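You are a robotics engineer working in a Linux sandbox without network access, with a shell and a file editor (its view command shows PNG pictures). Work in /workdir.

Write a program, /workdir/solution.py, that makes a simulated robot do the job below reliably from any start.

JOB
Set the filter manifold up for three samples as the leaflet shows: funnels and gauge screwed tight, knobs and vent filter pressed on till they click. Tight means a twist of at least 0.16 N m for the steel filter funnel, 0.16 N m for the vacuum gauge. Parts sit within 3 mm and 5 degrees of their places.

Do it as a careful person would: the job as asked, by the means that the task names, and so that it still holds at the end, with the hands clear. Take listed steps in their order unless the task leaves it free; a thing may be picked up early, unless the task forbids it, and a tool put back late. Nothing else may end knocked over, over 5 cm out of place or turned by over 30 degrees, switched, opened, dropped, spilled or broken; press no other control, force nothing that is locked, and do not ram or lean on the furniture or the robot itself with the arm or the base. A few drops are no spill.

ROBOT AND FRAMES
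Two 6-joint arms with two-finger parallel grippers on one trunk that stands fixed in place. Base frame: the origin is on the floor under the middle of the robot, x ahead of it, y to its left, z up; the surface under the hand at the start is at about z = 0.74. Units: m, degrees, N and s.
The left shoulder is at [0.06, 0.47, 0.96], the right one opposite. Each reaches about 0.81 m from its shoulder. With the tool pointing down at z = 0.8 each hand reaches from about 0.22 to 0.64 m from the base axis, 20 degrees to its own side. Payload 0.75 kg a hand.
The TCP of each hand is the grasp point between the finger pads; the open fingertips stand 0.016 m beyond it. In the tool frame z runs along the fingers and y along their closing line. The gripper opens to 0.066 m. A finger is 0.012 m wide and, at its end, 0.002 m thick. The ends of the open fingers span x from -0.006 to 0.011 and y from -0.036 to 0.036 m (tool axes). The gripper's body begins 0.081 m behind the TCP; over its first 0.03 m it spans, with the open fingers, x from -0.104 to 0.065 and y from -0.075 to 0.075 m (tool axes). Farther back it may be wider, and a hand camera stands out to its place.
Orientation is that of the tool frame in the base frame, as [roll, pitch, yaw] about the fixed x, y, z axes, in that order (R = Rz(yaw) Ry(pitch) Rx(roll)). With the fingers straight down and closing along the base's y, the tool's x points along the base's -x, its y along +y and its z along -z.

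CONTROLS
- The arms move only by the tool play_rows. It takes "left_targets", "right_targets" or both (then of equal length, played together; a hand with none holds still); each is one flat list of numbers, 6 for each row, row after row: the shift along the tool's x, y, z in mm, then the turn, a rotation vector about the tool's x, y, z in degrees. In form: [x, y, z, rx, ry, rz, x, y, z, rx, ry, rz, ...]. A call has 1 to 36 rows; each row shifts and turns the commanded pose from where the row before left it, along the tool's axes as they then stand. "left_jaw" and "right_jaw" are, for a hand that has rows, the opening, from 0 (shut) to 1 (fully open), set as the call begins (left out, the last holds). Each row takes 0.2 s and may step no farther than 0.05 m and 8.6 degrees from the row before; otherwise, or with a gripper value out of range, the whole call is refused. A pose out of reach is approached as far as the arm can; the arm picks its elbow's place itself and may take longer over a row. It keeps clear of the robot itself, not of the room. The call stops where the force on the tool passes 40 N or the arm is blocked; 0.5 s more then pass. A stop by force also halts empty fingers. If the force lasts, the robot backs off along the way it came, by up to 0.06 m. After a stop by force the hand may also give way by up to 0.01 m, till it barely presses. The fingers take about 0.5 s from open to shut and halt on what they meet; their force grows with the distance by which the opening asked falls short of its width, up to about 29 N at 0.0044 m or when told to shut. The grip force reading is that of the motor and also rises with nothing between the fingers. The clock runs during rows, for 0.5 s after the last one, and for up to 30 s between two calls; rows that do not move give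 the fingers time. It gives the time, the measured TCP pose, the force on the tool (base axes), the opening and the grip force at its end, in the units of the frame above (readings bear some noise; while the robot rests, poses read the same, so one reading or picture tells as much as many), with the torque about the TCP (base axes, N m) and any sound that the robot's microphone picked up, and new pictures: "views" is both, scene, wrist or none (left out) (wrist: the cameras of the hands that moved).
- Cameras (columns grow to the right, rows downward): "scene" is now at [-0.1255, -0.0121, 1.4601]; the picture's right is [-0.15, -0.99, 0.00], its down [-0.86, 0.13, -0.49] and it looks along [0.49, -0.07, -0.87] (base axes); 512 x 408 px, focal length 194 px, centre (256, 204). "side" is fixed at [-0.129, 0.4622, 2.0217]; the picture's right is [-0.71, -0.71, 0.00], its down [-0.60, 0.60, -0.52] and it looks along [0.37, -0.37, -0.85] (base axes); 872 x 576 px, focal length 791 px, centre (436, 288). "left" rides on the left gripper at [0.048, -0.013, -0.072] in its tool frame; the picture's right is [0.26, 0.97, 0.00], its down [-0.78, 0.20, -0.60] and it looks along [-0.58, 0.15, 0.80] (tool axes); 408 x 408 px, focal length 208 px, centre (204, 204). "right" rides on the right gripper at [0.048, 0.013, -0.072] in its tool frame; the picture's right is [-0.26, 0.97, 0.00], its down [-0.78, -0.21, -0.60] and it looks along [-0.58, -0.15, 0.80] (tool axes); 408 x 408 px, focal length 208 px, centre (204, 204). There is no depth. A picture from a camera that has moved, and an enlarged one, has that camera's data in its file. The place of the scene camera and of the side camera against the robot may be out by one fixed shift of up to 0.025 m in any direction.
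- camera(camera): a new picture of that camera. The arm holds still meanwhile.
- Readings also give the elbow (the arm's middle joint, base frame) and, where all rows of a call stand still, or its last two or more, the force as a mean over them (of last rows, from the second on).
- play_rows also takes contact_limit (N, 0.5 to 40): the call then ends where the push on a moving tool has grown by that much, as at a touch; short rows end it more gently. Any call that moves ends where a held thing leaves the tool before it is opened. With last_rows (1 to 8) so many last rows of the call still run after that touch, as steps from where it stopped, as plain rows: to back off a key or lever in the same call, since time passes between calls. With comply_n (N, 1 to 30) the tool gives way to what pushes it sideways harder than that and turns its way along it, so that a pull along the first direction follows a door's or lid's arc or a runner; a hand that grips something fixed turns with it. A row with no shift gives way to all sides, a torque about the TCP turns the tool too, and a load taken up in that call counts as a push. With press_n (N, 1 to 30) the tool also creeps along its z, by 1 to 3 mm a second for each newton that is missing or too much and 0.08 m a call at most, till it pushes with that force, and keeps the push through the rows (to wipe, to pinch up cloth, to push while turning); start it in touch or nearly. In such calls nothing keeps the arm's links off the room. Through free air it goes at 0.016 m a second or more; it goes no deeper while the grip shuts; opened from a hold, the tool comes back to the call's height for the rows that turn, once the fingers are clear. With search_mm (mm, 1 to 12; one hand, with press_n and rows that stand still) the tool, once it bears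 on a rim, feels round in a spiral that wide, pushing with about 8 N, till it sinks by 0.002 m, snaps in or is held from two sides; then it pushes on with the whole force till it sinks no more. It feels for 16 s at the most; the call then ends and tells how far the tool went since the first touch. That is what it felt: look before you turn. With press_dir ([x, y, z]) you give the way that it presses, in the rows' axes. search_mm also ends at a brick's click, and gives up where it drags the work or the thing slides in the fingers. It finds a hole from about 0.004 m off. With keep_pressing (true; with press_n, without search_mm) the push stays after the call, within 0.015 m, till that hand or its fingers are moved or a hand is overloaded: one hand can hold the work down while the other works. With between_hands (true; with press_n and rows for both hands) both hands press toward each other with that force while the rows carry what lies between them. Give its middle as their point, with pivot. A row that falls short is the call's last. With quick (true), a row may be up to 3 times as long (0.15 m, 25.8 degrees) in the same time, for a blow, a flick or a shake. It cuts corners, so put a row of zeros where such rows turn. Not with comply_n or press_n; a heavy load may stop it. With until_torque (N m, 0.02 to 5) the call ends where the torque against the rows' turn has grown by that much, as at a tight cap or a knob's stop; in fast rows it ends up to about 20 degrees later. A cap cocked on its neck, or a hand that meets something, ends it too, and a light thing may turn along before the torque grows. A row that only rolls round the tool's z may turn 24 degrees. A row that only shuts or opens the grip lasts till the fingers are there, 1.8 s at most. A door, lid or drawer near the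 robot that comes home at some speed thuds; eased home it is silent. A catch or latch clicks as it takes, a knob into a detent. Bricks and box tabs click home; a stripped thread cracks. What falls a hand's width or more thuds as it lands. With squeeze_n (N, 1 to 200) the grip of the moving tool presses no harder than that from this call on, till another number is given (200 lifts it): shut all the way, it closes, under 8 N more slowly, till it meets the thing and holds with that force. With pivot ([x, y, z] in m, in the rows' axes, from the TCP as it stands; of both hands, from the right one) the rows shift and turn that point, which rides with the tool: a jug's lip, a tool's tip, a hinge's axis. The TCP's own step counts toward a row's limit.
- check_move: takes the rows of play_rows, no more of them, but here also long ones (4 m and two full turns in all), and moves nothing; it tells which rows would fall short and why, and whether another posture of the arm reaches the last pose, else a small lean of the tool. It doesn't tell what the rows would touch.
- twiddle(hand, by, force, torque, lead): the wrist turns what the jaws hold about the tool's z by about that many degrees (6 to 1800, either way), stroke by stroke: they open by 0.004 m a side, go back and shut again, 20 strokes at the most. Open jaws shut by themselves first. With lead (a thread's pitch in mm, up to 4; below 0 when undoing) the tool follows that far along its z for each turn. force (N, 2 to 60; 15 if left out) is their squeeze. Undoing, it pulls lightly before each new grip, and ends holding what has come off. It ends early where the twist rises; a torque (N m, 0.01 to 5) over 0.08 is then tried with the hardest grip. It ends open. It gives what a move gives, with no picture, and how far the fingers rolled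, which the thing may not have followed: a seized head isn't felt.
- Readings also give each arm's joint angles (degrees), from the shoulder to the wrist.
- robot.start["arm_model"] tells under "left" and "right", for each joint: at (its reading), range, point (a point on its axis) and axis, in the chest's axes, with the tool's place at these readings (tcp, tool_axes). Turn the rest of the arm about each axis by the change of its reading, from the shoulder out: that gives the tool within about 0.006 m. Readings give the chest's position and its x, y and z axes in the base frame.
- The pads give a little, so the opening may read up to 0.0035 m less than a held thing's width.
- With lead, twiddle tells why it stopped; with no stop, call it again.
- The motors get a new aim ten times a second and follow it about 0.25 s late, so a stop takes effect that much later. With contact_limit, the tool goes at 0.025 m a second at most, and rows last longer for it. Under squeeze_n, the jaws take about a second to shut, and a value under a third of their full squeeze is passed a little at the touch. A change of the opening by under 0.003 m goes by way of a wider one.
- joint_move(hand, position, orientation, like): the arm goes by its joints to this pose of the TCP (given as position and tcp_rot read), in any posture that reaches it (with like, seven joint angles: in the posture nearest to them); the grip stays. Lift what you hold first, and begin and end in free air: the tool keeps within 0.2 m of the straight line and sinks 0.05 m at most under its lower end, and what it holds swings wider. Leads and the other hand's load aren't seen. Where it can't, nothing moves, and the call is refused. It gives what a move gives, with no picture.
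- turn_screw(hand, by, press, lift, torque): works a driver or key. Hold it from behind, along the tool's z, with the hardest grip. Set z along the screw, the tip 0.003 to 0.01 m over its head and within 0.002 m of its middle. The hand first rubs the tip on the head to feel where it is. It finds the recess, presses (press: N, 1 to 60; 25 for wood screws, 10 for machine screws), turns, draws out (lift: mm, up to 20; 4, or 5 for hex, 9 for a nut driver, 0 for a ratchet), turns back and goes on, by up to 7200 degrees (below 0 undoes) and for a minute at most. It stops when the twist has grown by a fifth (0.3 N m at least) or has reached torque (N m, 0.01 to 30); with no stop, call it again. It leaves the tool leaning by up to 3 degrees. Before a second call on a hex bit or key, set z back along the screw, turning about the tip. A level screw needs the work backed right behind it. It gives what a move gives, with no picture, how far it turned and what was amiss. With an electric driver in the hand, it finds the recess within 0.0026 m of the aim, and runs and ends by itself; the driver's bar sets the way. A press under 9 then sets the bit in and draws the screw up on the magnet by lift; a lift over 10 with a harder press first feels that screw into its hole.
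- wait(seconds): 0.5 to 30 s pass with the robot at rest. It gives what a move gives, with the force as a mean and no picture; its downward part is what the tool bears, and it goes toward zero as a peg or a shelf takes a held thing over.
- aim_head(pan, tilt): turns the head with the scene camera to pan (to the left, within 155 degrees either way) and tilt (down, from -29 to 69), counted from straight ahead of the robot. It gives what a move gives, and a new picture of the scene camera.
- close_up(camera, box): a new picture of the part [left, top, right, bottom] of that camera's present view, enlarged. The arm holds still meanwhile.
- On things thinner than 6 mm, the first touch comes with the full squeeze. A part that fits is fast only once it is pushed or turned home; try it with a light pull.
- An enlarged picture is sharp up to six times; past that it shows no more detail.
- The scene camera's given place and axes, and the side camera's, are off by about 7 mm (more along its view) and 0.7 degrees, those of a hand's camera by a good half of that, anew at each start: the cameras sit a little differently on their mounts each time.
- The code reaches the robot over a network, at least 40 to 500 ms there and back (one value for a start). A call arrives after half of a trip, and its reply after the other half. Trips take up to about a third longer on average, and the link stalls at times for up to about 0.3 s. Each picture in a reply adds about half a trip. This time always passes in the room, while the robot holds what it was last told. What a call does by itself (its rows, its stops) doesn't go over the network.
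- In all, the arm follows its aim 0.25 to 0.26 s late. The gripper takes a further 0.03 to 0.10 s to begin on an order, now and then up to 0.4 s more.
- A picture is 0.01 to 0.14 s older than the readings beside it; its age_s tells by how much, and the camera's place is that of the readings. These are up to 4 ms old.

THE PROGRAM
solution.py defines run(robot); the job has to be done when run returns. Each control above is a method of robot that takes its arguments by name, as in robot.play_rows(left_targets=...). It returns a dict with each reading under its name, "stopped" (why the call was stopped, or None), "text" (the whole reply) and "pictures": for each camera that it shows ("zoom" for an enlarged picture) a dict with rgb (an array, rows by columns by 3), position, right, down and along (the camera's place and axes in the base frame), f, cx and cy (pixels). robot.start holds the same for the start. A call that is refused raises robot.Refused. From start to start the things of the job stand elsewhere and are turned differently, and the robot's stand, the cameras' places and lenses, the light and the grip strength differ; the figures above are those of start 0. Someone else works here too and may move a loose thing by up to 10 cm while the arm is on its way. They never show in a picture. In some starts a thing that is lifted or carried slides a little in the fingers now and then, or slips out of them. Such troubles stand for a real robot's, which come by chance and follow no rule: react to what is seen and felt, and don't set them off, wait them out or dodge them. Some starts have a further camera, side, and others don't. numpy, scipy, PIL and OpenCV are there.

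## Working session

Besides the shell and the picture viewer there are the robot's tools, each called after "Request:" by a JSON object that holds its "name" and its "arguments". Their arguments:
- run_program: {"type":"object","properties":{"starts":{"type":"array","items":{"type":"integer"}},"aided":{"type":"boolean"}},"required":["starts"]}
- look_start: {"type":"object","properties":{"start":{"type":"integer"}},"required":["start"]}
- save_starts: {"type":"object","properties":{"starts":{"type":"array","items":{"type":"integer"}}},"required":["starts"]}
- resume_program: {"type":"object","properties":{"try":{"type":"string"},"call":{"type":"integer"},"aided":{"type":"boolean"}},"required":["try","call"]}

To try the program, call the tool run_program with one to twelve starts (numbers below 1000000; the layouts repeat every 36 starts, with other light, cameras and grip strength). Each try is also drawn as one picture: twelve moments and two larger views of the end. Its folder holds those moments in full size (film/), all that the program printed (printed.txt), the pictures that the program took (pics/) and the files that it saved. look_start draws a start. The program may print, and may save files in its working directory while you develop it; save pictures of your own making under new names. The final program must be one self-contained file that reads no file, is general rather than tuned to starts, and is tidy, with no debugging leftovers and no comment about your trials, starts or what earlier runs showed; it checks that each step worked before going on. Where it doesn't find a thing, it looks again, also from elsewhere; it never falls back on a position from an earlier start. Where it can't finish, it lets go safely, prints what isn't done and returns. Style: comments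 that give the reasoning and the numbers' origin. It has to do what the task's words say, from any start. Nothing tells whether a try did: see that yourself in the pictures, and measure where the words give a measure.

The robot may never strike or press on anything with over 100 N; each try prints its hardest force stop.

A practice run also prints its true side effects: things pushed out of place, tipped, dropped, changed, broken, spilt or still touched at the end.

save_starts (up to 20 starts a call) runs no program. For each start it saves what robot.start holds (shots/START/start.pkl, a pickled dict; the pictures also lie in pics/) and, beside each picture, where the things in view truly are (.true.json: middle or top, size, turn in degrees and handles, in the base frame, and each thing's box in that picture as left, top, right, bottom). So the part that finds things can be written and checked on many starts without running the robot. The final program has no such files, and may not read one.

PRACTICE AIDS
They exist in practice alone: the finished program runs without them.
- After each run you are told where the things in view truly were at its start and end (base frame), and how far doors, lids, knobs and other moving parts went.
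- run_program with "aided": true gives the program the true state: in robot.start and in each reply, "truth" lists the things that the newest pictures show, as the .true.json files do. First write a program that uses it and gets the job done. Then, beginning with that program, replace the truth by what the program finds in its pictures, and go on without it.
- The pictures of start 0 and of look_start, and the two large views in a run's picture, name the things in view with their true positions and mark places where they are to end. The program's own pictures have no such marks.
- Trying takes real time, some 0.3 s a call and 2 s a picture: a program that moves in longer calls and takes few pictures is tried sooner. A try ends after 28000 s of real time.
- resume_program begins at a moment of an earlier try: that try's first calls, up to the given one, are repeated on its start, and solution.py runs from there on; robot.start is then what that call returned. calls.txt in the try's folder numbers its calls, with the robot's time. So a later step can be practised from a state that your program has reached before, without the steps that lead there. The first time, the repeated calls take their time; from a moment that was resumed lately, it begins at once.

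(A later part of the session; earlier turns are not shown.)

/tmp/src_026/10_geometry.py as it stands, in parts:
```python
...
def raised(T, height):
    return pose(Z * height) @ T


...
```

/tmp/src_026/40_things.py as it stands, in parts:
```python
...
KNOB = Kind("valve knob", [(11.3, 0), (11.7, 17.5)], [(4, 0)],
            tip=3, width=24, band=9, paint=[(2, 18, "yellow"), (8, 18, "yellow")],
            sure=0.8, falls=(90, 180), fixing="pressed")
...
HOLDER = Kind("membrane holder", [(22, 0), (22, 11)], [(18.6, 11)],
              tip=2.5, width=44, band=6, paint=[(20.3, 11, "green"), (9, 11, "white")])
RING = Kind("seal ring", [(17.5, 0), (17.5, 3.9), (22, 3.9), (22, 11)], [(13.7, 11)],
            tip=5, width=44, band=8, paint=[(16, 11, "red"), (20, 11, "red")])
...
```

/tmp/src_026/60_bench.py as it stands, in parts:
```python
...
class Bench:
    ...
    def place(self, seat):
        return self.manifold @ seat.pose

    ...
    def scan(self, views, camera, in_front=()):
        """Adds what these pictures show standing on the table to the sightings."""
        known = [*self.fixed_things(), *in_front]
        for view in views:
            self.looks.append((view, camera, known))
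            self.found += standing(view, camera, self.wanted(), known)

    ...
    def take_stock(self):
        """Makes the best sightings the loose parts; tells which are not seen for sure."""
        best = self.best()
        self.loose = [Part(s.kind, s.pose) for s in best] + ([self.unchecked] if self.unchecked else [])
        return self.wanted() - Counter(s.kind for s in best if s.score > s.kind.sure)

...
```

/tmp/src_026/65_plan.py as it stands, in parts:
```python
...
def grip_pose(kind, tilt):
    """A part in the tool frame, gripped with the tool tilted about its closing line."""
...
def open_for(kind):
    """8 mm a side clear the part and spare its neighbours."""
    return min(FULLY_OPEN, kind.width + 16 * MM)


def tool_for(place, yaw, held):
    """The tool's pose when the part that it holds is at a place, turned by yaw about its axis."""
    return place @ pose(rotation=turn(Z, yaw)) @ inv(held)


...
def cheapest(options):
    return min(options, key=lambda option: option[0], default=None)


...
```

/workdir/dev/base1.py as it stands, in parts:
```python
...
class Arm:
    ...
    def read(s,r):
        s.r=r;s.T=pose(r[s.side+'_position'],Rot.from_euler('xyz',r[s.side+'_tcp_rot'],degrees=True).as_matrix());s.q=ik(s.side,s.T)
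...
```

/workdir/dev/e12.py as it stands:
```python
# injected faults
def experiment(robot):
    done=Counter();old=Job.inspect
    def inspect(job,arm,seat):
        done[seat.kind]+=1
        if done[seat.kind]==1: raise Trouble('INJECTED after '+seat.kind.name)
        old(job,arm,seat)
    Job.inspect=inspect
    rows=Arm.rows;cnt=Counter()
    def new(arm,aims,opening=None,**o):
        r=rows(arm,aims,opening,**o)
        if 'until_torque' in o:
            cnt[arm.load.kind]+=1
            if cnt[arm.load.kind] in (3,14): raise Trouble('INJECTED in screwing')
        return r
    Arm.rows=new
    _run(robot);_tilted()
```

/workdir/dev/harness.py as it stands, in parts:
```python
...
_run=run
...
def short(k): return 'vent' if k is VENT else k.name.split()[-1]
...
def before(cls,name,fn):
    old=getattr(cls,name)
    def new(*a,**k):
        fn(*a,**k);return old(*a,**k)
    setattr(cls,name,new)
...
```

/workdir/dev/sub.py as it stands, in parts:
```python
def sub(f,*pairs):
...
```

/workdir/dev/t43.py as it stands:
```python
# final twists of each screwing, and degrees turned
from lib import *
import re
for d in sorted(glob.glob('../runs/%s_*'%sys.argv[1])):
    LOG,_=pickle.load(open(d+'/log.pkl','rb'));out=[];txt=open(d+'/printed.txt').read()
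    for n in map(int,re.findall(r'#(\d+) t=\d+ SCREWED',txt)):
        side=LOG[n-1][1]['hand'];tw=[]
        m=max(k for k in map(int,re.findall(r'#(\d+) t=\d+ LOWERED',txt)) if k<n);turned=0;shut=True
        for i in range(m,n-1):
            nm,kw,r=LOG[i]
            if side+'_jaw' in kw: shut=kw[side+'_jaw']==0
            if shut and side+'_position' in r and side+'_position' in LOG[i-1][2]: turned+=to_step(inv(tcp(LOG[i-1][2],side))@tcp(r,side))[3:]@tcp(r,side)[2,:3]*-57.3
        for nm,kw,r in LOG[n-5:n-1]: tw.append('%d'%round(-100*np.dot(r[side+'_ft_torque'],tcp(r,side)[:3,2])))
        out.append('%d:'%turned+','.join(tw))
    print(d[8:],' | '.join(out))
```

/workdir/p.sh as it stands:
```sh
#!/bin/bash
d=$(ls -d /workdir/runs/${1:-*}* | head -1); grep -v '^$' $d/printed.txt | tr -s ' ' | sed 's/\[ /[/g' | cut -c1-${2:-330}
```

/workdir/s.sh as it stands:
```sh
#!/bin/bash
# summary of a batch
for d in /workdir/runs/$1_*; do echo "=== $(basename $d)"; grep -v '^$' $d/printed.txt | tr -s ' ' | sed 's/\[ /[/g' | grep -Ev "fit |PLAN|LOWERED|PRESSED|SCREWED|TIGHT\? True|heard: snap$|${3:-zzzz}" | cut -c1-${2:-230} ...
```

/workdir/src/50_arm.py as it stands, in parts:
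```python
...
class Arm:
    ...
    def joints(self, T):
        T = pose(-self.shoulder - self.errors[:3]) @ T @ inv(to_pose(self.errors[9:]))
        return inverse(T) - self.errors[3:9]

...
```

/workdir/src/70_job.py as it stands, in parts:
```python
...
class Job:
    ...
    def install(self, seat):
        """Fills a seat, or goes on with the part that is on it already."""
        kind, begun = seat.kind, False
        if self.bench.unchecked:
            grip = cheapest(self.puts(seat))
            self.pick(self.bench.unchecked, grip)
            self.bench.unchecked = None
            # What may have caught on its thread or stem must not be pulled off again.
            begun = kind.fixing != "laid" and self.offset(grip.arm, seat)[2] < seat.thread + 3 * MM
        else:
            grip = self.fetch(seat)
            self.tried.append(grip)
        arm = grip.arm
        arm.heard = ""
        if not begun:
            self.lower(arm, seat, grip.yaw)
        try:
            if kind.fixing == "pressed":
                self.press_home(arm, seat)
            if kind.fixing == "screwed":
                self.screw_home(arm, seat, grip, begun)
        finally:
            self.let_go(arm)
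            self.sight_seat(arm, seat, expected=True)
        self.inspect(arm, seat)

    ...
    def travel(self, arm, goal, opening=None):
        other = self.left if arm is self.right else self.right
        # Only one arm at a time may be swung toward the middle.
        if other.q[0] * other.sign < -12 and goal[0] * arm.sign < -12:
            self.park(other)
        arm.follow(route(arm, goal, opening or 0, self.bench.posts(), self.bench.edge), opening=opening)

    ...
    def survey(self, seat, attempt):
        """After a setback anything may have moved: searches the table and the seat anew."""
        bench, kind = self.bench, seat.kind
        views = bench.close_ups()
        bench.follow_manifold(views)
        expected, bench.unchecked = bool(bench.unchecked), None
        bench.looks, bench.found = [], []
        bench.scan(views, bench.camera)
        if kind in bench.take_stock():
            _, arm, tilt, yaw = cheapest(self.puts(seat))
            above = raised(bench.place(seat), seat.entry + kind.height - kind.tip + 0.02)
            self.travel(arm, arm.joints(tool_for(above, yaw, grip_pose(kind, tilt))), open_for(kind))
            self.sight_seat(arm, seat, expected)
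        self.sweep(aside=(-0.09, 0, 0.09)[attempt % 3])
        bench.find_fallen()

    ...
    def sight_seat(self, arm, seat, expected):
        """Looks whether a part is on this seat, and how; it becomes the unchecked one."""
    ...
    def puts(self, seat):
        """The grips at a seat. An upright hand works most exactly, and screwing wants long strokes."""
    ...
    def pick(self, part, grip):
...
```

Request:
{"name": "run_program", "arguments": {"starts": [147,148,149,150], "aided": true}}

```text
start 147: the program ran to its end; ended at 356 s after 162 calls; force stops 0; side effects: none; picture: runs/027_start147/film.png
truly, at the start (base frame, m): steel filter support middle [0.286, -0.119, 0.746], turned -68.0 degrees; green membrane holder middle [0.515, 0.178, 0.745], turned -1.0 degrees; red seal ring middle [0.291, -0.419, 0.745], turned 135.0 degrees; funnel lid middle [0.367, -0.594, 0.753], turned -17.0 degrees; steel filter support middle [0.35, 0.246, 0.746], turned 77.0 degrees; green membrane holder middle [0.312, 0.075, 0.745], turned -122.0 degrees; red seal ring middle [0.562, -0.593, 0.745], turned -139.0 degrees; funnel lid middle [0.562, -0.414, 0.753], turned 170.0 degrees; steel filter support middle [0.395, 0.056, 0.746], turned 20.0 degrees; green membrane holder middle [0.337, 0.333, 0.745], turned 71.0 degrees; red seal ring middle [0.281, -0.505, 0.745], turned 9.0 degrees; funnel lid middle [0.69, -0.496, 0.753], turned 65.0 degrees; steel filter funnel middle [0.567, -0.142, 0.786], turned -47.0 degrees; yellow valve knob middle [0.499, -0.499, 0.749], turned -128.0 degrees; steel filter funnel middle [0.567, 0.053, 0.786], turned -129.0 degrees; yellow valve knob middle [0.402, -0.758, 0.749], turned 103.0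 degrees
truly, at the end (base frame, m): steel filter support middle [0.286, -0.119, 0.746], turned -68.0 degrees; green membrane holder middle [0.515, 0.178, 0.745], turned -1.0 degrees; red seal ring middle [0.291, -0.419, 0.745], turned 135.0 degrees; funnel lid middle [0.367, -0.594, 0.753], turned -17.0 degrees; steel filter support middle [0.35, 0.246, 0.746], turned 77.0 degrees; green membrane holder middle [0.312, 0.075, 0.745], turned -122.0 degrees; red seal ring middle [0.562, -0.593, 0.745], turned -139.0 degrees; funnel lid middle [0.562, -0.414, 0.753], turned 170.0 degrees; steel filter support middle [0.395, 0.056, 0.746], turned 20.0 degrees; green membrane holder middle [0.337, 0.333, 0.745], turned 71.0 degrees; red seal ring middle [0.281, -0.505, 0.745], turned 9.0 degrees; funnel lid middle [0.69, -0.496, 0.753], turned 65.0 degrees; steel filter funnel middle [0.567, -0.142, 0.786], turned -47.0 degrees; yellow valve knob middle [0.379, -0.2, 0.789], turned -129.0 degrees; steel filter funnel middle [0.567, 0.053, 0.786], turned -129.0 degrees; yellow valve knob middle [0.379, -0.105, 0.789], turned -30.0 degrees

start 148: the program ran to its end; ended at 533 s after 232 calls; force stops 0; side effects: none; picture: runs/027_start148/film.png
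truly, at the start (base frame, m): steel filter support middle [0.244, 0.321, 0.746], turned -65.0 degrees; green membrane holder middle [0.32, 0.279, 0.745], turned -94.0 degrees; red seal ring middle [0.24, -0.304, 0.745], turned -42.0 degrees; funnel lid middle [0.342, -0.57, 0.753], turned -114.0 degrees; steel filter support middle [0.328, 0.049, 0.746], turned -101.0 degrees; green membrane holder middle [0.265, -0.049, 0.745], turned 88.0 degrees; red seal ring middle [0.423, -0.586, 0.745], turned -98.0 degrees; funnel lid middle [0.356, -0.678, 0.753], turned -150.0 degrees; steel filter support middle [0.345, 0.197, 0.746], turned 149.0 degrees; green membrane holder middle [0.411, 0.127, 0.745], turned -173.0 degrees; red seal ring middle [0.511, -0.588, 0.745], turned 112.0 degrees; funnel lid middle [0.278, -0.772, 0.753], turned 150.0 degrees; steel filter funnel middle [0.437, 0.313, 0.786], turned -131.0 degrees; yellow valve knob middle [0.279, -0.188, 0.749], turned -143.0 degrees; steel filter funnel middle [0.506, 0.086, 0.786], turned 40.0 degrees; yellow valve knob middle [0.535, -0.499, 0.749], turned 7.0 degrees
truly, at the end (base frame, m): steel filter support middle [0.244, 0.321, 0.746], turned -65.0 degrees; green membrane holder middle [0.32, 0.279, 0.745], turned -94.0 degrees; red seal ring middle [0.24, -0.304, 0.745], turned -42.0 degrees; funnel lid middle [0.342, -0.57, 0.753], turned -114.0 degrees; steel filter support middle [0.328, 0.049, 0.746], turned -101.0 degrees; green membrane holder middle [0.265, -0.049, 0.745], turned 88.0 degrees; red seal ring middle [0.423, -0.586, 0.745], turned -98.0 degrees; funnel lid middle [0.356, -0.678, 0.753], turned -150.0 degrees; steel filter support middle [0.345, 0.197, 0.746], turned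 149.0 degrees; green membrane holder middle [0.411, 0.127, 0.745], turned -173.0 degrees; red seal ring middle [0.511, -0.588, 0.745], turned 112.0 degrees; funnel lid middle [0.278, -0.772, 0.753], turned 150.0 degrees; steel filter funnel middle [0.437, 0.313, 0.786], turned -131.0 degrees; yellow valve knob middle [0.329, -0.155, 0.789], turned -8.0 degrees; steel filter funnel middle [0.506, 0.086, 0.786], turned 40.0 degrees; yellow valve knob middle [0.329, -0.25, 0.789], turned -174.0 degrees

start 149: the program ran to its end; ended at 352 s after 179 calls; force stops 0; side effects: none; picture: runs/027_start149/film.png
truly, at the start (base frame, m): steel filter support middle [0.369, 0.294, 0.746], turned -14.0 degrees; green membrane holder middle [0.617, -0.062, 0.745], turned 108.0 degrees; red seal ring middle [0.606, -0.373, 0.745], turned 131.0 degrees; funnel lid middle [0.533, -0.747, 0.753], turned 97.0 degrees; steel filter support middle [0.391, 0.135, 0.746], turned 143.0 degrees; green membrane holder middle [0.34, -0.128, 0.745], turned -132.0 degrees; red seal ring middle [0.615, -0.581, 0.745], turned -164.0 degrees; funnel lid middle [0.694, -0.73, 0.753], turned 90.0 degrees; steel filter support middle [0.344, -0.034, 0.746], turned 101.0 degrees; green membrane holder middle [0.535, 0.241, 0.745], turned 52.0 degrees; red seal ring middle [0.437, -0.672, 0.745], turned 169.0 degrees; funnel lid middle [0.377, -0.536, 0.753], turned 166.0 degrees; steel filter funnel middle [0.485, 0.016, 0.786], turned 11.0 degrees; yellow valve knob middle [0.35, -0.465, 0.749], turned 164.0 degrees; steel filter funnel middle [0.693, 0.124, 0.786], turned 91.0 degrees; yellow valve knob middle [0.353, -0.662, 0.749], turned -48.0 degrees
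truly, at the end (base frame, m): steel filter support middle [0.369, 0.294, 0.746], turned -14.0 degrees; green membrane holder middle [0.617, -0.062, 0.745], turned 108.0 degrees; red seal ring middle [0.606, -0.373, 0.745], turned 131.0 degrees; funnel lid middle [0.533, -0.747, 0.753], turned 97.0 degrees; steel filter support middle [0.391, 0.135, 0.746], turned 143.0 degrees; green membrane holder middle [0.34, -0.128, 0.745], turned -132.0 degrees; red seal ring middle [0.615, -0.581, 0.745], turned -164.0 degrees; funnel lid middle [0.694, -0.73, 0.753], turned 90.0 degrees; steel filter support middle [0.344, -0.034, 0.746], turned 101.0 degrees; green membrane holder middle [0.535, 0.241, 0.745], turned 52.0 degrees; red seal ring middle [0.437, -0.672, 0.745], turned 169.0 degrees; funnel lid middle [0.377, -0.536, 0.753], turned 166.0 degrees; steel filter funnel middle [0.485, 0.016, 0.786], turned 11.0 degrees; yellow valve knob middle [0.429, -0.25, 0.789], turned -121.0 degrees; steel filter funnel middle [0.693, 0.124, 0.786], turned 91.0 degrees; yellow valve knob middle [0.429, -0.155, 0.789], turned -18.0 degrees

start 150: the program ran to its end; ended at 344 s after 173 calls; force stops 0; side effects: none; picture: runs/027_start150/film.png
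truly, at the start (base frame, m): steel filter support middle [0.319, 0.126, 0.746], turned 180.0 degrees; green membrane holder middle [0.249, 0.234, 0.745], turned 124.0 degrees; red seal ring middle [0.293, -0.765, 0.745], turned -141.0 degrees; funnel lid middle [0.503, -0.413, 0.753], turned 106.0 degrees; steel filter support middle [0.326, 0.041, 0.746], turned -58.0 degrees; green membrane holder middle [0.518, 0.057, 0.745], turned -93.0 degrees; red seal ring middle [0.546, -0.541, 0.745], turned 175.0 degrees; funnel lid middle [0.348, -0.681, 0.753], turned 58.0 degrees; steel filter support middle [0.243, 0.126, 0.746], turned 108.0 degrees; green membrane holder middle [0.418, 0.1, 0.745], turned -118.0 degrees; red seal ring middle [0.597, -0.668, 0.745], turned -161.0 degrees; funnel lid middle [0.361, -0.546, 0.753], turned -118.0 degrees; steel filter funnel middle [0.554, -0.043, 0.786], turned -85.0 degrees; yellow valve knob middle [0.191, -0.742, 0.749], turned -70.0 degrees; steel filter funnel middle [0.254, -0.149, 0.786], turned -30.0 degrees; yellow valve knob middle [0.216, -0.569, 0.749], turned 59.0 degrees
truly, at the end (base frame, m): steel filter support middle [0.319, 0.126, 0.746], turned 180.0 degrees; green membrane holder middle [0.249, 0.234, 0.745], turned 124.0 degrees; red seal ring middle [0.293, -0.765, 0.745], turned -141.0 degrees; funnel lid middle [0.503, -0.413, 0.753], turned 106.0 degrees; steel filter support middle [0.326, 0.041, 0.746], turned -58.0 degrees; green membrane holder middle [0.518, 0.057, 0.745], turned -93.0 degrees; red seal ring middle [0.546, -0.541, 0.745], turned 175.0 degrees; funnel lid middle [0.348, -0.681, 0.753], turned 58.0 degrees; steel filter support middle [0.243, 0.126, 0.746], turned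 108.0 degrees; green membrane holder middle [0.418, 0.1, 0.745], turned -118.0 degrees; red seal ring middle [0.597, -0.668, 0.745], turned -161.0 degrees; funnel lid middle [0.361, -0.546, 0.753], turned -118.0 degrees; steel filter funnel middle [0.554, -0.043, 0.786], turned -85.0 degrees; yellow valve knob middle [0.329, -0.155, 0.789], turned 170.0 degrees; steel filter funnel middle [0.254, -0.149, 0.786], turned -30.0 degrees; yellow valve knob middle [0.329, -0.345, 0.789], turned -121.0 degrees
```

```bash
cd /workdir; ./s.sh 027 110 "STOP|^real|missing|CLEAR \[\]" 26 | sed 's/Setback: the \(.*\) hand was stopped: stopped in/\1/'
```

```text
=== 027_start147
Setback: INJECTED after valve knob.
 #53 t=149 play_rows: None heard: pop
Setback: INJECTED in screwing.
Setback: no vacuum gauge is in sight and in reach.
Setback: no vacuum gauge is in sight and in reach.
Setback: no vacuum gauge is in sight and in reach.
Setback: no vacuum gauge is in sight and in reach.
Setback: no vacuum gauge is in sight and in reach.
Setback: no vacuum gauge is in sight and in reach.
Giving up: the vacuum gauge could not be fitted.
Not fitted: 1 x vacuum gauge, 1 x vent filter, 3 x filter support, 3 x membrane holder, 3 x seal ring, 3 x fun
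=== 027_start148
Setback: INJECTED after valve knob.
 #59 t=157 play_rows: None heard: pop
Setback: INJECTED in screwing.
Setback: the vacuum gauge is not where it was.
Setback: the vacuum gauge is not where it was.
Setback: the vacuum gauge is not where it was.
Setback: the vacuum gauge is not where it was.
Setback: the vacuum gauge is not where it was.
Setback: no vacuum gauge is in sight and in reach.
Giving up: the vacuum gauge could not be fitted.
Not fitted: 1 x vacuum gauge, 1 x vent filter, 3 x filter support, 3 x membrane holder, 3 x seal ring, 3 x fun
=== 027_start149
Setback: INJECTED after valve knob.
 #67 t=160 play_rows: None heard: pop
Setback: INJECTED in screwing.
Setback: no vacuum gauge is in sight and in reach.
Setback: no vacuum gauge is in sight and in reach.
Setback: no vacuum gauge is in sight and in reach.
Setback: no vacuum gauge is in sight and in reach.
Setback: no vacuum gauge is in sight and in reach.
Setback: no vacuum gauge is in sight and in reach.
Giving up: the vacuum gauge could not be fitted.
Not fitted: 1 x vacuum gauge, 1 x vent filter, 3 x filter support, 3 x membrane holder, 3 x seal ring, 3 x fun
=== 027_start150
Setback: INJECTED after valve knob.
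 #59 t=155 play_rows: None heard: pop
Setback: INJECTED in screwing.
Setback: no vacuum gauge is in sight and in reach.
Setback: no vacuum gauge is in sight and in reach.
Setback: no vacuum gauge is in sight and in reach.
Setback: no vacuum gauge is in sight and in reach.
Setback: no vacuum gauge is in sight and in reach.
Setback: no vacuum gauge is in sight and in reach.
Giving up: the vacuum gauge could not be fitted.
Not fitted: 1 x vacuum gauge, 1 x vent filter, 3 x filter support, 3 x membrane holder, 3 x seal ring, 3 x fun
```

```bash
cd /workdir; for s in 147 148; do ./p.sh 027_start$s 130 | grep -B6 -A22 "INJECTED in"; done; cat runs/02[36]_*/printed.txt | grep "fit paint" | python -c "
import sys,numpy as np,collections
D=collections.defaultdict(list)
for l in sys.stdin: a=l.split();D[a[2]].append(float(a[3]))
for k,v in D.items(): print(k,np.percentile(v,[0,10,25,50,90]).round(2))"
```

```text
 #104 fit sight_manifold sh 0.88 n 247 sur 0.9 [0.4 -0. 0.1 -0.1 0. 0.1]
#107 t=258 LOWERED gauge off [0.1 0.3 4.4] lean 0.4 w 42.4 g 21 F [2.6, 2.7, 9.0] tw 0.07
 #118 fit sight_manifold sh 0.72 n 265 sur 0.3 [0.4 0. 0.2 0. 0. 0.2]
 #118 fit inspect gauge sh 0.89 n 146 sur 2.0 [0.3 0.2 3. 0.1 -0.3 -0. ]
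 #118 fit perched gauge sh 0.89 n 146 sur 0.3 [0.3 0.1 -0.9 0.1 -0.4 0.1]
 fit paint gauge 0.95214844
Setback: INJECTED in screwing.
#118 t=294 CLEAR []
Setback: no vacuum gauge is in sight and in reach.
#126 t=303 CLEAR []
Setback: no vacuum gauge is in sight and in reach.
#133 t=303 CLEAR []
Setback: no vacuum gauge is in sight and in reach.
#140 t=303 CLEAR []
Setback: no vacuum gauge is in sight and in reach.
#147 t=303 CLEAR []
Setback: no vacuum gauge is in sight and in reach.
#154 t=303 CLEAR []
Setback: no vacuum gauge is in sight and in reach.
#161 t=303 CLEAR []
Giving up: the vacuum gauge could not be fitted.
Not fitted: 1 x vacuum gauge, 1 x vent filter, 3 x filter support, 3 x membrane holder, 3 x seal ring, 3 x funnel, 3 x funnel lid
real 448 cpu 88 robot 302.9 calls 162
 #147 fit sight_manifold sh 0.86 n 185 sur 0.6 [0. -0. 0.1 0.1 0.1 0. ]
#152 t=339 LOWERED gauge off [-0.1 0.1 4.5] lean 0.2 w 42.2 g 29 F [0.6, -0.1, 4.2] tw -0.01
 #163 fit sight_manifold sh 0.73 n 274 sur 0.5 [-0.1 0. -0.2 0.1 -0.1 0.1]
 #163 fit inspect gauge sh 0.83 n 137 sur 2.1 [0.4 0. 3.2 0. -0.4 0. ]
 #163 fit perched gauge sh 0.84 n 140 sur 0.4 [0.4 -0.1 -0.8 -0.1 -0.5 0.9]
 fit paint gauge 0.9335124
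Setback: INJECTED in screwing.
#163 t=375 CLEAR []
#171 t=382 PLAN gauge cost 23.0 R30 yaw 135->-75 [459.1 -120.1] via [495. -714.9] 
 #174 fit sight_part gauge sh 0.14 n 27 sur 3.1 [10.3 -11.9 -0.7 -0. -0. -0. ]
Setback: the vacuum gauge is not where it was.
#174 t=400 CLEAR []
#183 t=411 PLAN gauge cost 23.6 R30 yaw 135->-75 [459.1 -120.2] via [495. -714.9] 
 #186 fit sight_part gauge sh 0.13 n 26 sur 3.4 [11.2 -12.2 -1.1 -0. -0. -0. ]
Setback: the vacuum gauge is not where it was.
#186 t=430 CLEAR []
#195 t=440 PLAN gauge cost 24.5 R30 yaw 135->-75 [458.9 -120.2] via [495. -714.9] 
 #198 fit sight_part gauge sh 0.14 n 26 sur 3.2 [11.6 -11.3 -0.7 -0. -0.1 -0. ]
Setback: the vacuum gauge is not where it was.
#198 t=458 CLEAR []
#207 t=468 PLAN gauge cost 25.2 R30 yaw 135->-75 [459.1 -120.1] via [495. -714.9] 
 #210 fit sight_part gauge sh 0.13 n 25 sur 3.1 [9.7 -11.7 -1.1 -0. -0. -0. ]
Setback: the vacuum gauge is not where it was.
#210 t=486 CLEAR []
#219 t=496 PLAN gauge cost 26.0 R30 yaw 135->-75 [459. -120.1] via [495. -714.9] 
 #222 fit sight_part gauge sh 0.12 n 25 sur 3.3 [11. -12.7 -0.6 -0.1 -0.1 -0. ]
Setback: the vacuum gauge is not where it was.
#222 t=516 CLEAR []
Setback: no vacuum gauge is in sight and in reach.
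knob [0. 1. 1. 1. 1.]
gauge [0.35 0.59 0.7  0.85 0.94]
vent [0.48 1.   1.   1.   1.  ]
support [0. 1. 1. 1. 1.]
holder [0.37 0.94 1.   1.   1.  ]
ring [1. 1. 1. 1. 1.]
funnel [0.15 0.45 0.54 0.66 0.77]
lid [0.29 0.66 0.78 0.87 1.  ]
```

```bash
cd /workdir; python - <<'E'
exec(open('dev/sub.py').read())
sub('src/70_job.py',('''        bench.scan(views, bench.camera)
        if kind in bench.take_stock():
''','''        # From afar, a part on the seat looks like one on the table behind it; a hand must tell which.
        bench.scan(views, bench.camera, [(kind.shape, bench.place(seat))])
        if kind in bench.take_stock() or expected:
'''),('''        if self.bench.unchecked:
            grip = cheapest(self.puts(seat))
            self.pick(self.bench.unchecked, grip)
            self.bench.unchecked = None
''','''        if part := self.bench.unchecked:
            grip = cheapest(self.puts(seat))
            self.bench.unchecked = None
            self.pick(part, grip)
'''))
sub('dev/e12.py',('''    _run(robot)''','''    def peek(job,seat):
        if job.failed or job.bench.unchecked or seat.kind in (KNOB,HOLDER,RING): return
        b,kind=job.bench,seat.kind;_, arm, tilt, yaw = cheapest(job.puts(seat))
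        above = raised(b.place(seat), seat.entry + kind.height - kind.tip + 0.02)
        job.travel(arm, arm.joints(tool_for(above, yaw, grip_pose(kind, tilt))), open_for(kind))
        job.sight_seat(arm, seat, False);print('   fit PEEK',short(kind),bool(b.unchecked))
        if b.unchecked: b.loose.remove(b.unchecked);b.unchecked=None
    before(Job,'install',peek)
    _run(robot)'''))
E
./build.sh dev/e12.py
```

```text
(no output)
```

Request:
{"name": "run_program", "arguments": {"starts": [147,148,149], "aided": true}}

```text
start 147: the program ran to its end; ended at 2137 s after 980 calls; force stops 0; side effects: none; picture: runs/028_start147/film.png
truly, at the start (base frame, m): steel filter support middle [0.286, -0.119, 0.746], turned -68.0 degrees; green membrane holder middle [0.515, 0.178, 0.745], turned -1.0 degrees; red seal ring middle [0.291, -0.419, 0.745], turned 135.0 degrees; funnel lid middle [0.367, -0.594, 0.753], turned -17.0 degrees; steel filter support middle [0.35, 0.246, 0.746], turned 77.0 degrees; green membrane holder middle [0.312, 0.075, 0.745], turned -122.0 degrees; red seal ring middle [0.562, -0.593, 0.745], turned -139.0 degrees; funnel lid middle [0.562, -0.414, 0.753], turned 170.0 degrees; steel filter support middle [0.395, 0.056, 0.746], turned 20.0 degrees; green membrane holder middle [0.337, 0.333, 0.745], turned 71.0 degrees; red seal ring middle [0.281, -0.505, 0.745], turned 9.0 degrees; funnel lid middle [0.69, -0.496, 0.753], turned 65.0 degrees; steel filter funnel middle [0.567, -0.142, 0.786], turned -47.0 degrees; yellow valve knob middle [0.499, -0.499, 0.749], turned -128.0 degrees; steel filter funnel middle [0.567, 0.053, 0.786], turned -129.0 degrees; yellow valve knob middle [0.402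, -0.758, 0.749], turned 103.0 degrees
truly, at the end (base frame, m): steel filter support middle [0.435, -0.105, 0.813], turned -127.0 degrees; green membrane holder middle [0.435, -0.295, 0.821], turned 74.0 degrees; red seal ring middle [0.435, -0.2, 0.828], turned 84.0 degrees; funnel lid middle [0.435, -0.199, 0.897], turned 13.0 degrees; steel filter support middle [0.435, -0.2, 0.813], turned -27.0 degrees; green membrane holder middle [0.435, -0.105, 0.821], turned -121.0 degrees; red seal ring middle [0.435, -0.104, 0.828], turned -64.0 degrees; funnel lid middle [0.434, -0.105, 0.897], turned 171.0 degrees; steel filter support middle [0.435, -0.295, 0.813], turned 35.0 degrees; green membrane holder middle [0.435, -0.2, 0.821], turned 26.0 degrees; red seal ring middle [0.435, -0.295, 0.828], turned 100.0 degrees; funnel lid middle [0.435, -0.294, 0.897], turned 64.0 degrees; steel filter funnel middle [0.435, -0.105, 0.844], turned -92.0 degrees; yellow valve knob middle [0.379, -0.2, 0.789], turned -129.0 degrees; steel filter funnel middle [0.435, -0.295, 0.844], turned 65.0 degrees; yellow valve knob middle [0.379, -0.105, 0.789], turned -30.0 degrees

start 148: the program ran to its end; ended at 1950 s after 991 calls; force stops 0; side effects: none; picture: runs/028_start148/film.png
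truly, at the start (base frame, m): steel filter support middle [0.244, 0.321, 0.746], turned -65.0 degrees; green membrane holder middle [0.32, 0.279, 0.745], turned -94.0 degrees; red seal ring middle [0.24, -0.304, 0.745], turned -42.0 degrees; funnel lid middle [0.342, -0.57, 0.753], turned -114.0 degrees; steel filter support middle [0.328, 0.049, 0.746], turned -101.0 degrees; green membrane holder middle [0.265, -0.049, 0.745], turned 88.0 degrees; red seal ring middle [0.423, -0.586, 0.745], turned -98.0 degrees; funnel lid middle [0.356, -0.678, 0.753], turned -150.0 degrees; steel filter support middle [0.345, 0.197, 0.746], turned 149.0 degrees; green membrane holder middle [0.411, 0.127, 0.745], turned -173.0 degrees; red seal ring middle [0.511, -0.588, 0.745], turned 112.0 degrees; funnel lid middle [0.278, -0.772, 0.753], turned 150.0 degrees; steel filter funnel middle [0.437, 0.313, 0.786], turned -131.0 degrees; yellow valve knob middle [0.279, -0.188, 0.749], turned -143.0 degrees; steel filter funnel middle [0.506, 0.086, 0.786], turned 40.0 degrees; yellow valve knob middle [0.535, -0.499, 0.749], turned 7.0 degrees
truly, at the end (base frame, m): steel filter support middle [0.385, -0.345, 0.813], turned -22.0 degrees; green membrane holder middle [0.386, -0.25, 0.821], turned 130.0 degrees; red seal ring middle [0.386, -0.345, 0.828], turned -118.0 degrees; funnel lid middle [0.385, -0.155, 0.897], turned -100.0 degrees; steel filter support middle [0.385, -0.155, 0.813], turned 168.0 degrees; green membrane holder middle [0.385, -0.155, 0.821], turned 132.0 degrees; red seal ring middle [0.384, -0.155, 0.828], turned -23.0 degrees; funnel lid middle [0.385, -0.25, 0.897], turned -119.0 degrees; steel filter support middle [0.386, -0.25, 0.813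], turned 13.0 degrees; red seal ring middle [0.385, -0.25, 0.828], turned -129.0 degrees; funnel lid middle [0.384, -0.345, 0.897], turned -152.0 degrees; steel filter funnel middle [0.385, -0.155, 0.844], turned 124.0 degrees; yellow valve knob middle [0.329, -0.155, 0.789], turned -8.0 degrees; steel filter funnel middle [0.385, -0.25, 0.844], turned 11.0 degrees; yellow valve knob middle [0.329, -0.25, 0.789], turned -174.0 degrees; steel filter funnel middle [0.385, -0.345, 0.844], turned -71.0 degrees

start 149: the program ran to its end; ended at 2017 s after 1006 calls; force stops 0; side effects: none; picture: runs/028_start149/film.png
truly, at the start (base frame, m): steel filter support middle [0.369, 0.294, 0.746], turned -14.0 degrees; green membrane holder middle [0.617, -0.062, 0.745], turned 108.0 degrees; red seal ring middle [0.606, -0.373, 0.745], turned 131.0 degrees; funnel lid middle [0.533, -0.747, 0.753], turned 97.0 degrees; steel filter support middle [0.391, 0.135, 0.746], turned 143.0 degrees; green membrane holder middle [0.34, -0.128, 0.745], turned -132.0 degrees; red seal ring middle [0.615, -0.581, 0.745], turned -164.0 degrees; funnel lid middle [0.694, -0.73, 0.753], turned 90.0 degrees; steel filter support middle [0.344, -0.034, 0.746], turned 101.0 degrees; green membrane holder middle [0.535, 0.241, 0.745], turned 52.0 degrees; red seal ring middle [0.437, -0.672, 0.745], turned 169.0 degrees; funnel lid middle [0.377, -0.536, 0.753], turned 166.0 degrees; steel filter funnel middle [0.485, 0.016, 0.786], turned 11.0 degrees; yellow valve knob middle [0.35, -0.465, 0.749], turned 164.0 degrees; steel filter funnel middle [0.693, 0.124, 0.786], turned 91.0 degrees; yellow valve knob middle [0.353, -0.662, 0.749], turned -48.0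 degrees
truly, at the end (base frame, m): steel filter support middle [0.485, -0.25, 0.813], turned -119.0 degrees; green membrane holder middle [0.485, -0.345, 0.821], turned 153.0 degrees; red seal ring middle [0.485, -0.345, 0.828], turned -15.0 degrees; funnel lid middle [0.485, -0.155, 0.897], turned 127.0 degrees; steel filter support middle [0.485, -0.345, 0.813], turned -141.0 degrees; green membrane holder middle [0.485, -0.155, 0.821], turned 167.0 degrees; red seal ring middle [0.485, -0.154, 0.828], turned -154.0 degrees; funnel lid middle [0.485, -0.345, 0.897], turned 120.0 degrees; steel filter support middle [0.485, -0.155, 0.813], turned -79.0 degrees; green membrane holder middle [0.485, -0.25, 0.821], turned -8.0 degrees; red seal ring middle [0.485, -0.25, 0.828], turned 168.0 degrees; funnel lid middle [0.485, -0.249, 0.897], turned -179.0 degrees; steel filter funnel middle [0.485, -0.25, 0.844], turned -20.0 degrees; yellow valve knob middle [0.429, -0.25, 0.789], turned -121.0 degrees; steel filter funnel middle [0.485, -0.345, 0.844], turned 107.0 degrees; yellow valve knob middle [0.429, -0.155, 0.789], turned -18.0 degrees
```

```bash
cd /workdir; ./s.sh 028 110 "STOP|^real|missing|CLEAR \[\]" 26 | sed 's/Setback: the \(.*\) hand was stopped: stopped in/\1/'; python dev/t43.py 028; cat runs/028_*/printed.txt | grep -B3 PEEK | grep -v manifold | awk '/inspect|perched/{printf "%s ",$6} /paint/{printf "p%.2f ",$4} /PEEK/{print $3,$4}' | sort -k4 | tr '\n' ';'
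```

```text
=== 028_start147
Setback: INJECTED after valve knob.
 #52 t=147 play_rows: None heard: pop
Setback: the valve knob is not where it was.
Setback: INJECTED in screwing.
Setback: INJECTED after vacuum gauge.
Setback: INJECTED after vent filter.
 #346 t=679 play_rows: None heard: pop
right row 14 (right hand): the held thing left the tool; the command
#362 t=715 CLEAR [('r', [375.0, -156.0, 838.0], 0.0)]
Setback: INJECTED after filter support.
Setback: INJECTED after membrane holder.
Setback: INJECTED after seal ring.
Setback: INJECTED in screwing.
Setback: INJECTED after funnel.
right row 11 (right hand): the held thing left the tool; the command
#792 t=1676 CLEAR [('r', [327.0, -156.0, 864.0], 0.0)]
Setback: INJECTED after funnel lid.
The manifold is set up for three samples.
=== 028_start148
Setback: INJECTED after valve knob.
 #62 t=162 play_rows: None heard: pop
Setback: INJECTED in screwing.
Setback: INJECTED after vacuum gauge.
Setback: INJECTED after vent filter.
 #355 t=638 play_rows: None heard: pop
Setback: INJECTED after filter support.
Setback: INJECTED after membrane holder.
Setback: INJECTED after seal ring.
Setback: INJECTED in screwing.
Setback: INJECTED after funnel.
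Setback: INJECTED after funnel lid.
The manifold is set up for three samples.
=== 028_start149
Setback: INJECTED after valve knob.
 #56 t=141 play_rows: None heard: pop
Setback: INJECTED in screwing.
Setback: INJECTED after vacuum gauge.
Setback: INJECTED after vent filter.
 #331 t=592 play_rows: None heard: pop
Setback: INJECTED after filter support.
Setback: INJECTED after membrane holder.
right row 23 (right hand): the held thing left the tool; the command
#553 t=1073 CLEAR [('r', [431.0, -270.0, 865.0], 0.0)]
Setback: INJECTED after seal ring.
Setback: INJECTED in screwing.
Setback: INJECTED after funnel.
Setback: INJECTED in screwing.
Setback: INJECTED after funnel lid.
The manifold is set up for three samples.
0.10 0.21 vent False;0.14 0.26 vent False;0.15 0.15 gauge False;0.17 0.19 gauge False;0.18 0.21 vent False;0.19 0.22 gauge False;0.20 0.39 funnel False;0.21 0.23 funnel False;0.21 0.23 funnel False;0.22 0.33 funnel False;0.23 0.30 funnel False;0.24 0.36 funnel False;0.24 0.37 funnel False;0.25 0.39 funnel False;0.27 0.40 funnel False;0.31 0.33 support False;0.32 0.31 support False;0.32 0.31 support False;0.32 0.33 support False;0.33 0.29 support False;0.33 0.33 support False;0.34 0.35 support False;0.35 0.32 support False;0.36 0.31 support False;0.43 0.47 lid False;0.50 0.51 p0.08 lid False;0.54 0.53 p0.24 lid False;0.57 0.58 p0.09 lid False;0.53 0.53 p0.53 lid True;0.53 0.54 p0.44 lid True;0.57 0.57 p0.51 lid True;0.57 0.58 p0.35 lid True;0.59 0.60 p0.55 lid True;
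```

```bash
cd /workdir && ls && wc -l src/*.py && grep -n "sight_seat" -n src/*.py
```

```text
build.sh
dev
p.sh
pics
res.sh
runs
s.sh
shots
solution.py
src
start0
v
   36 src/00_head.py
   77 src/10_geometry.py
  110 src/20_shapes.py
  196 src/30_vision.py
   95 src/40_things.py
  194 src/45_finding.py
  291 src/50_arm.py
  176 src/60_bench.py
  219 src/65_plan.py
  484 src/70_job.py
   12 src/90_run.py
 1890 total
src/70_job.py:72:            self.sight_seat(arm, seat, expected=True)
src/70_job.py:140:            self.sight_seat(arm, seat, expected)
src/70_job.py:198:    def sight_seat(self, arm, seat, expected):
```

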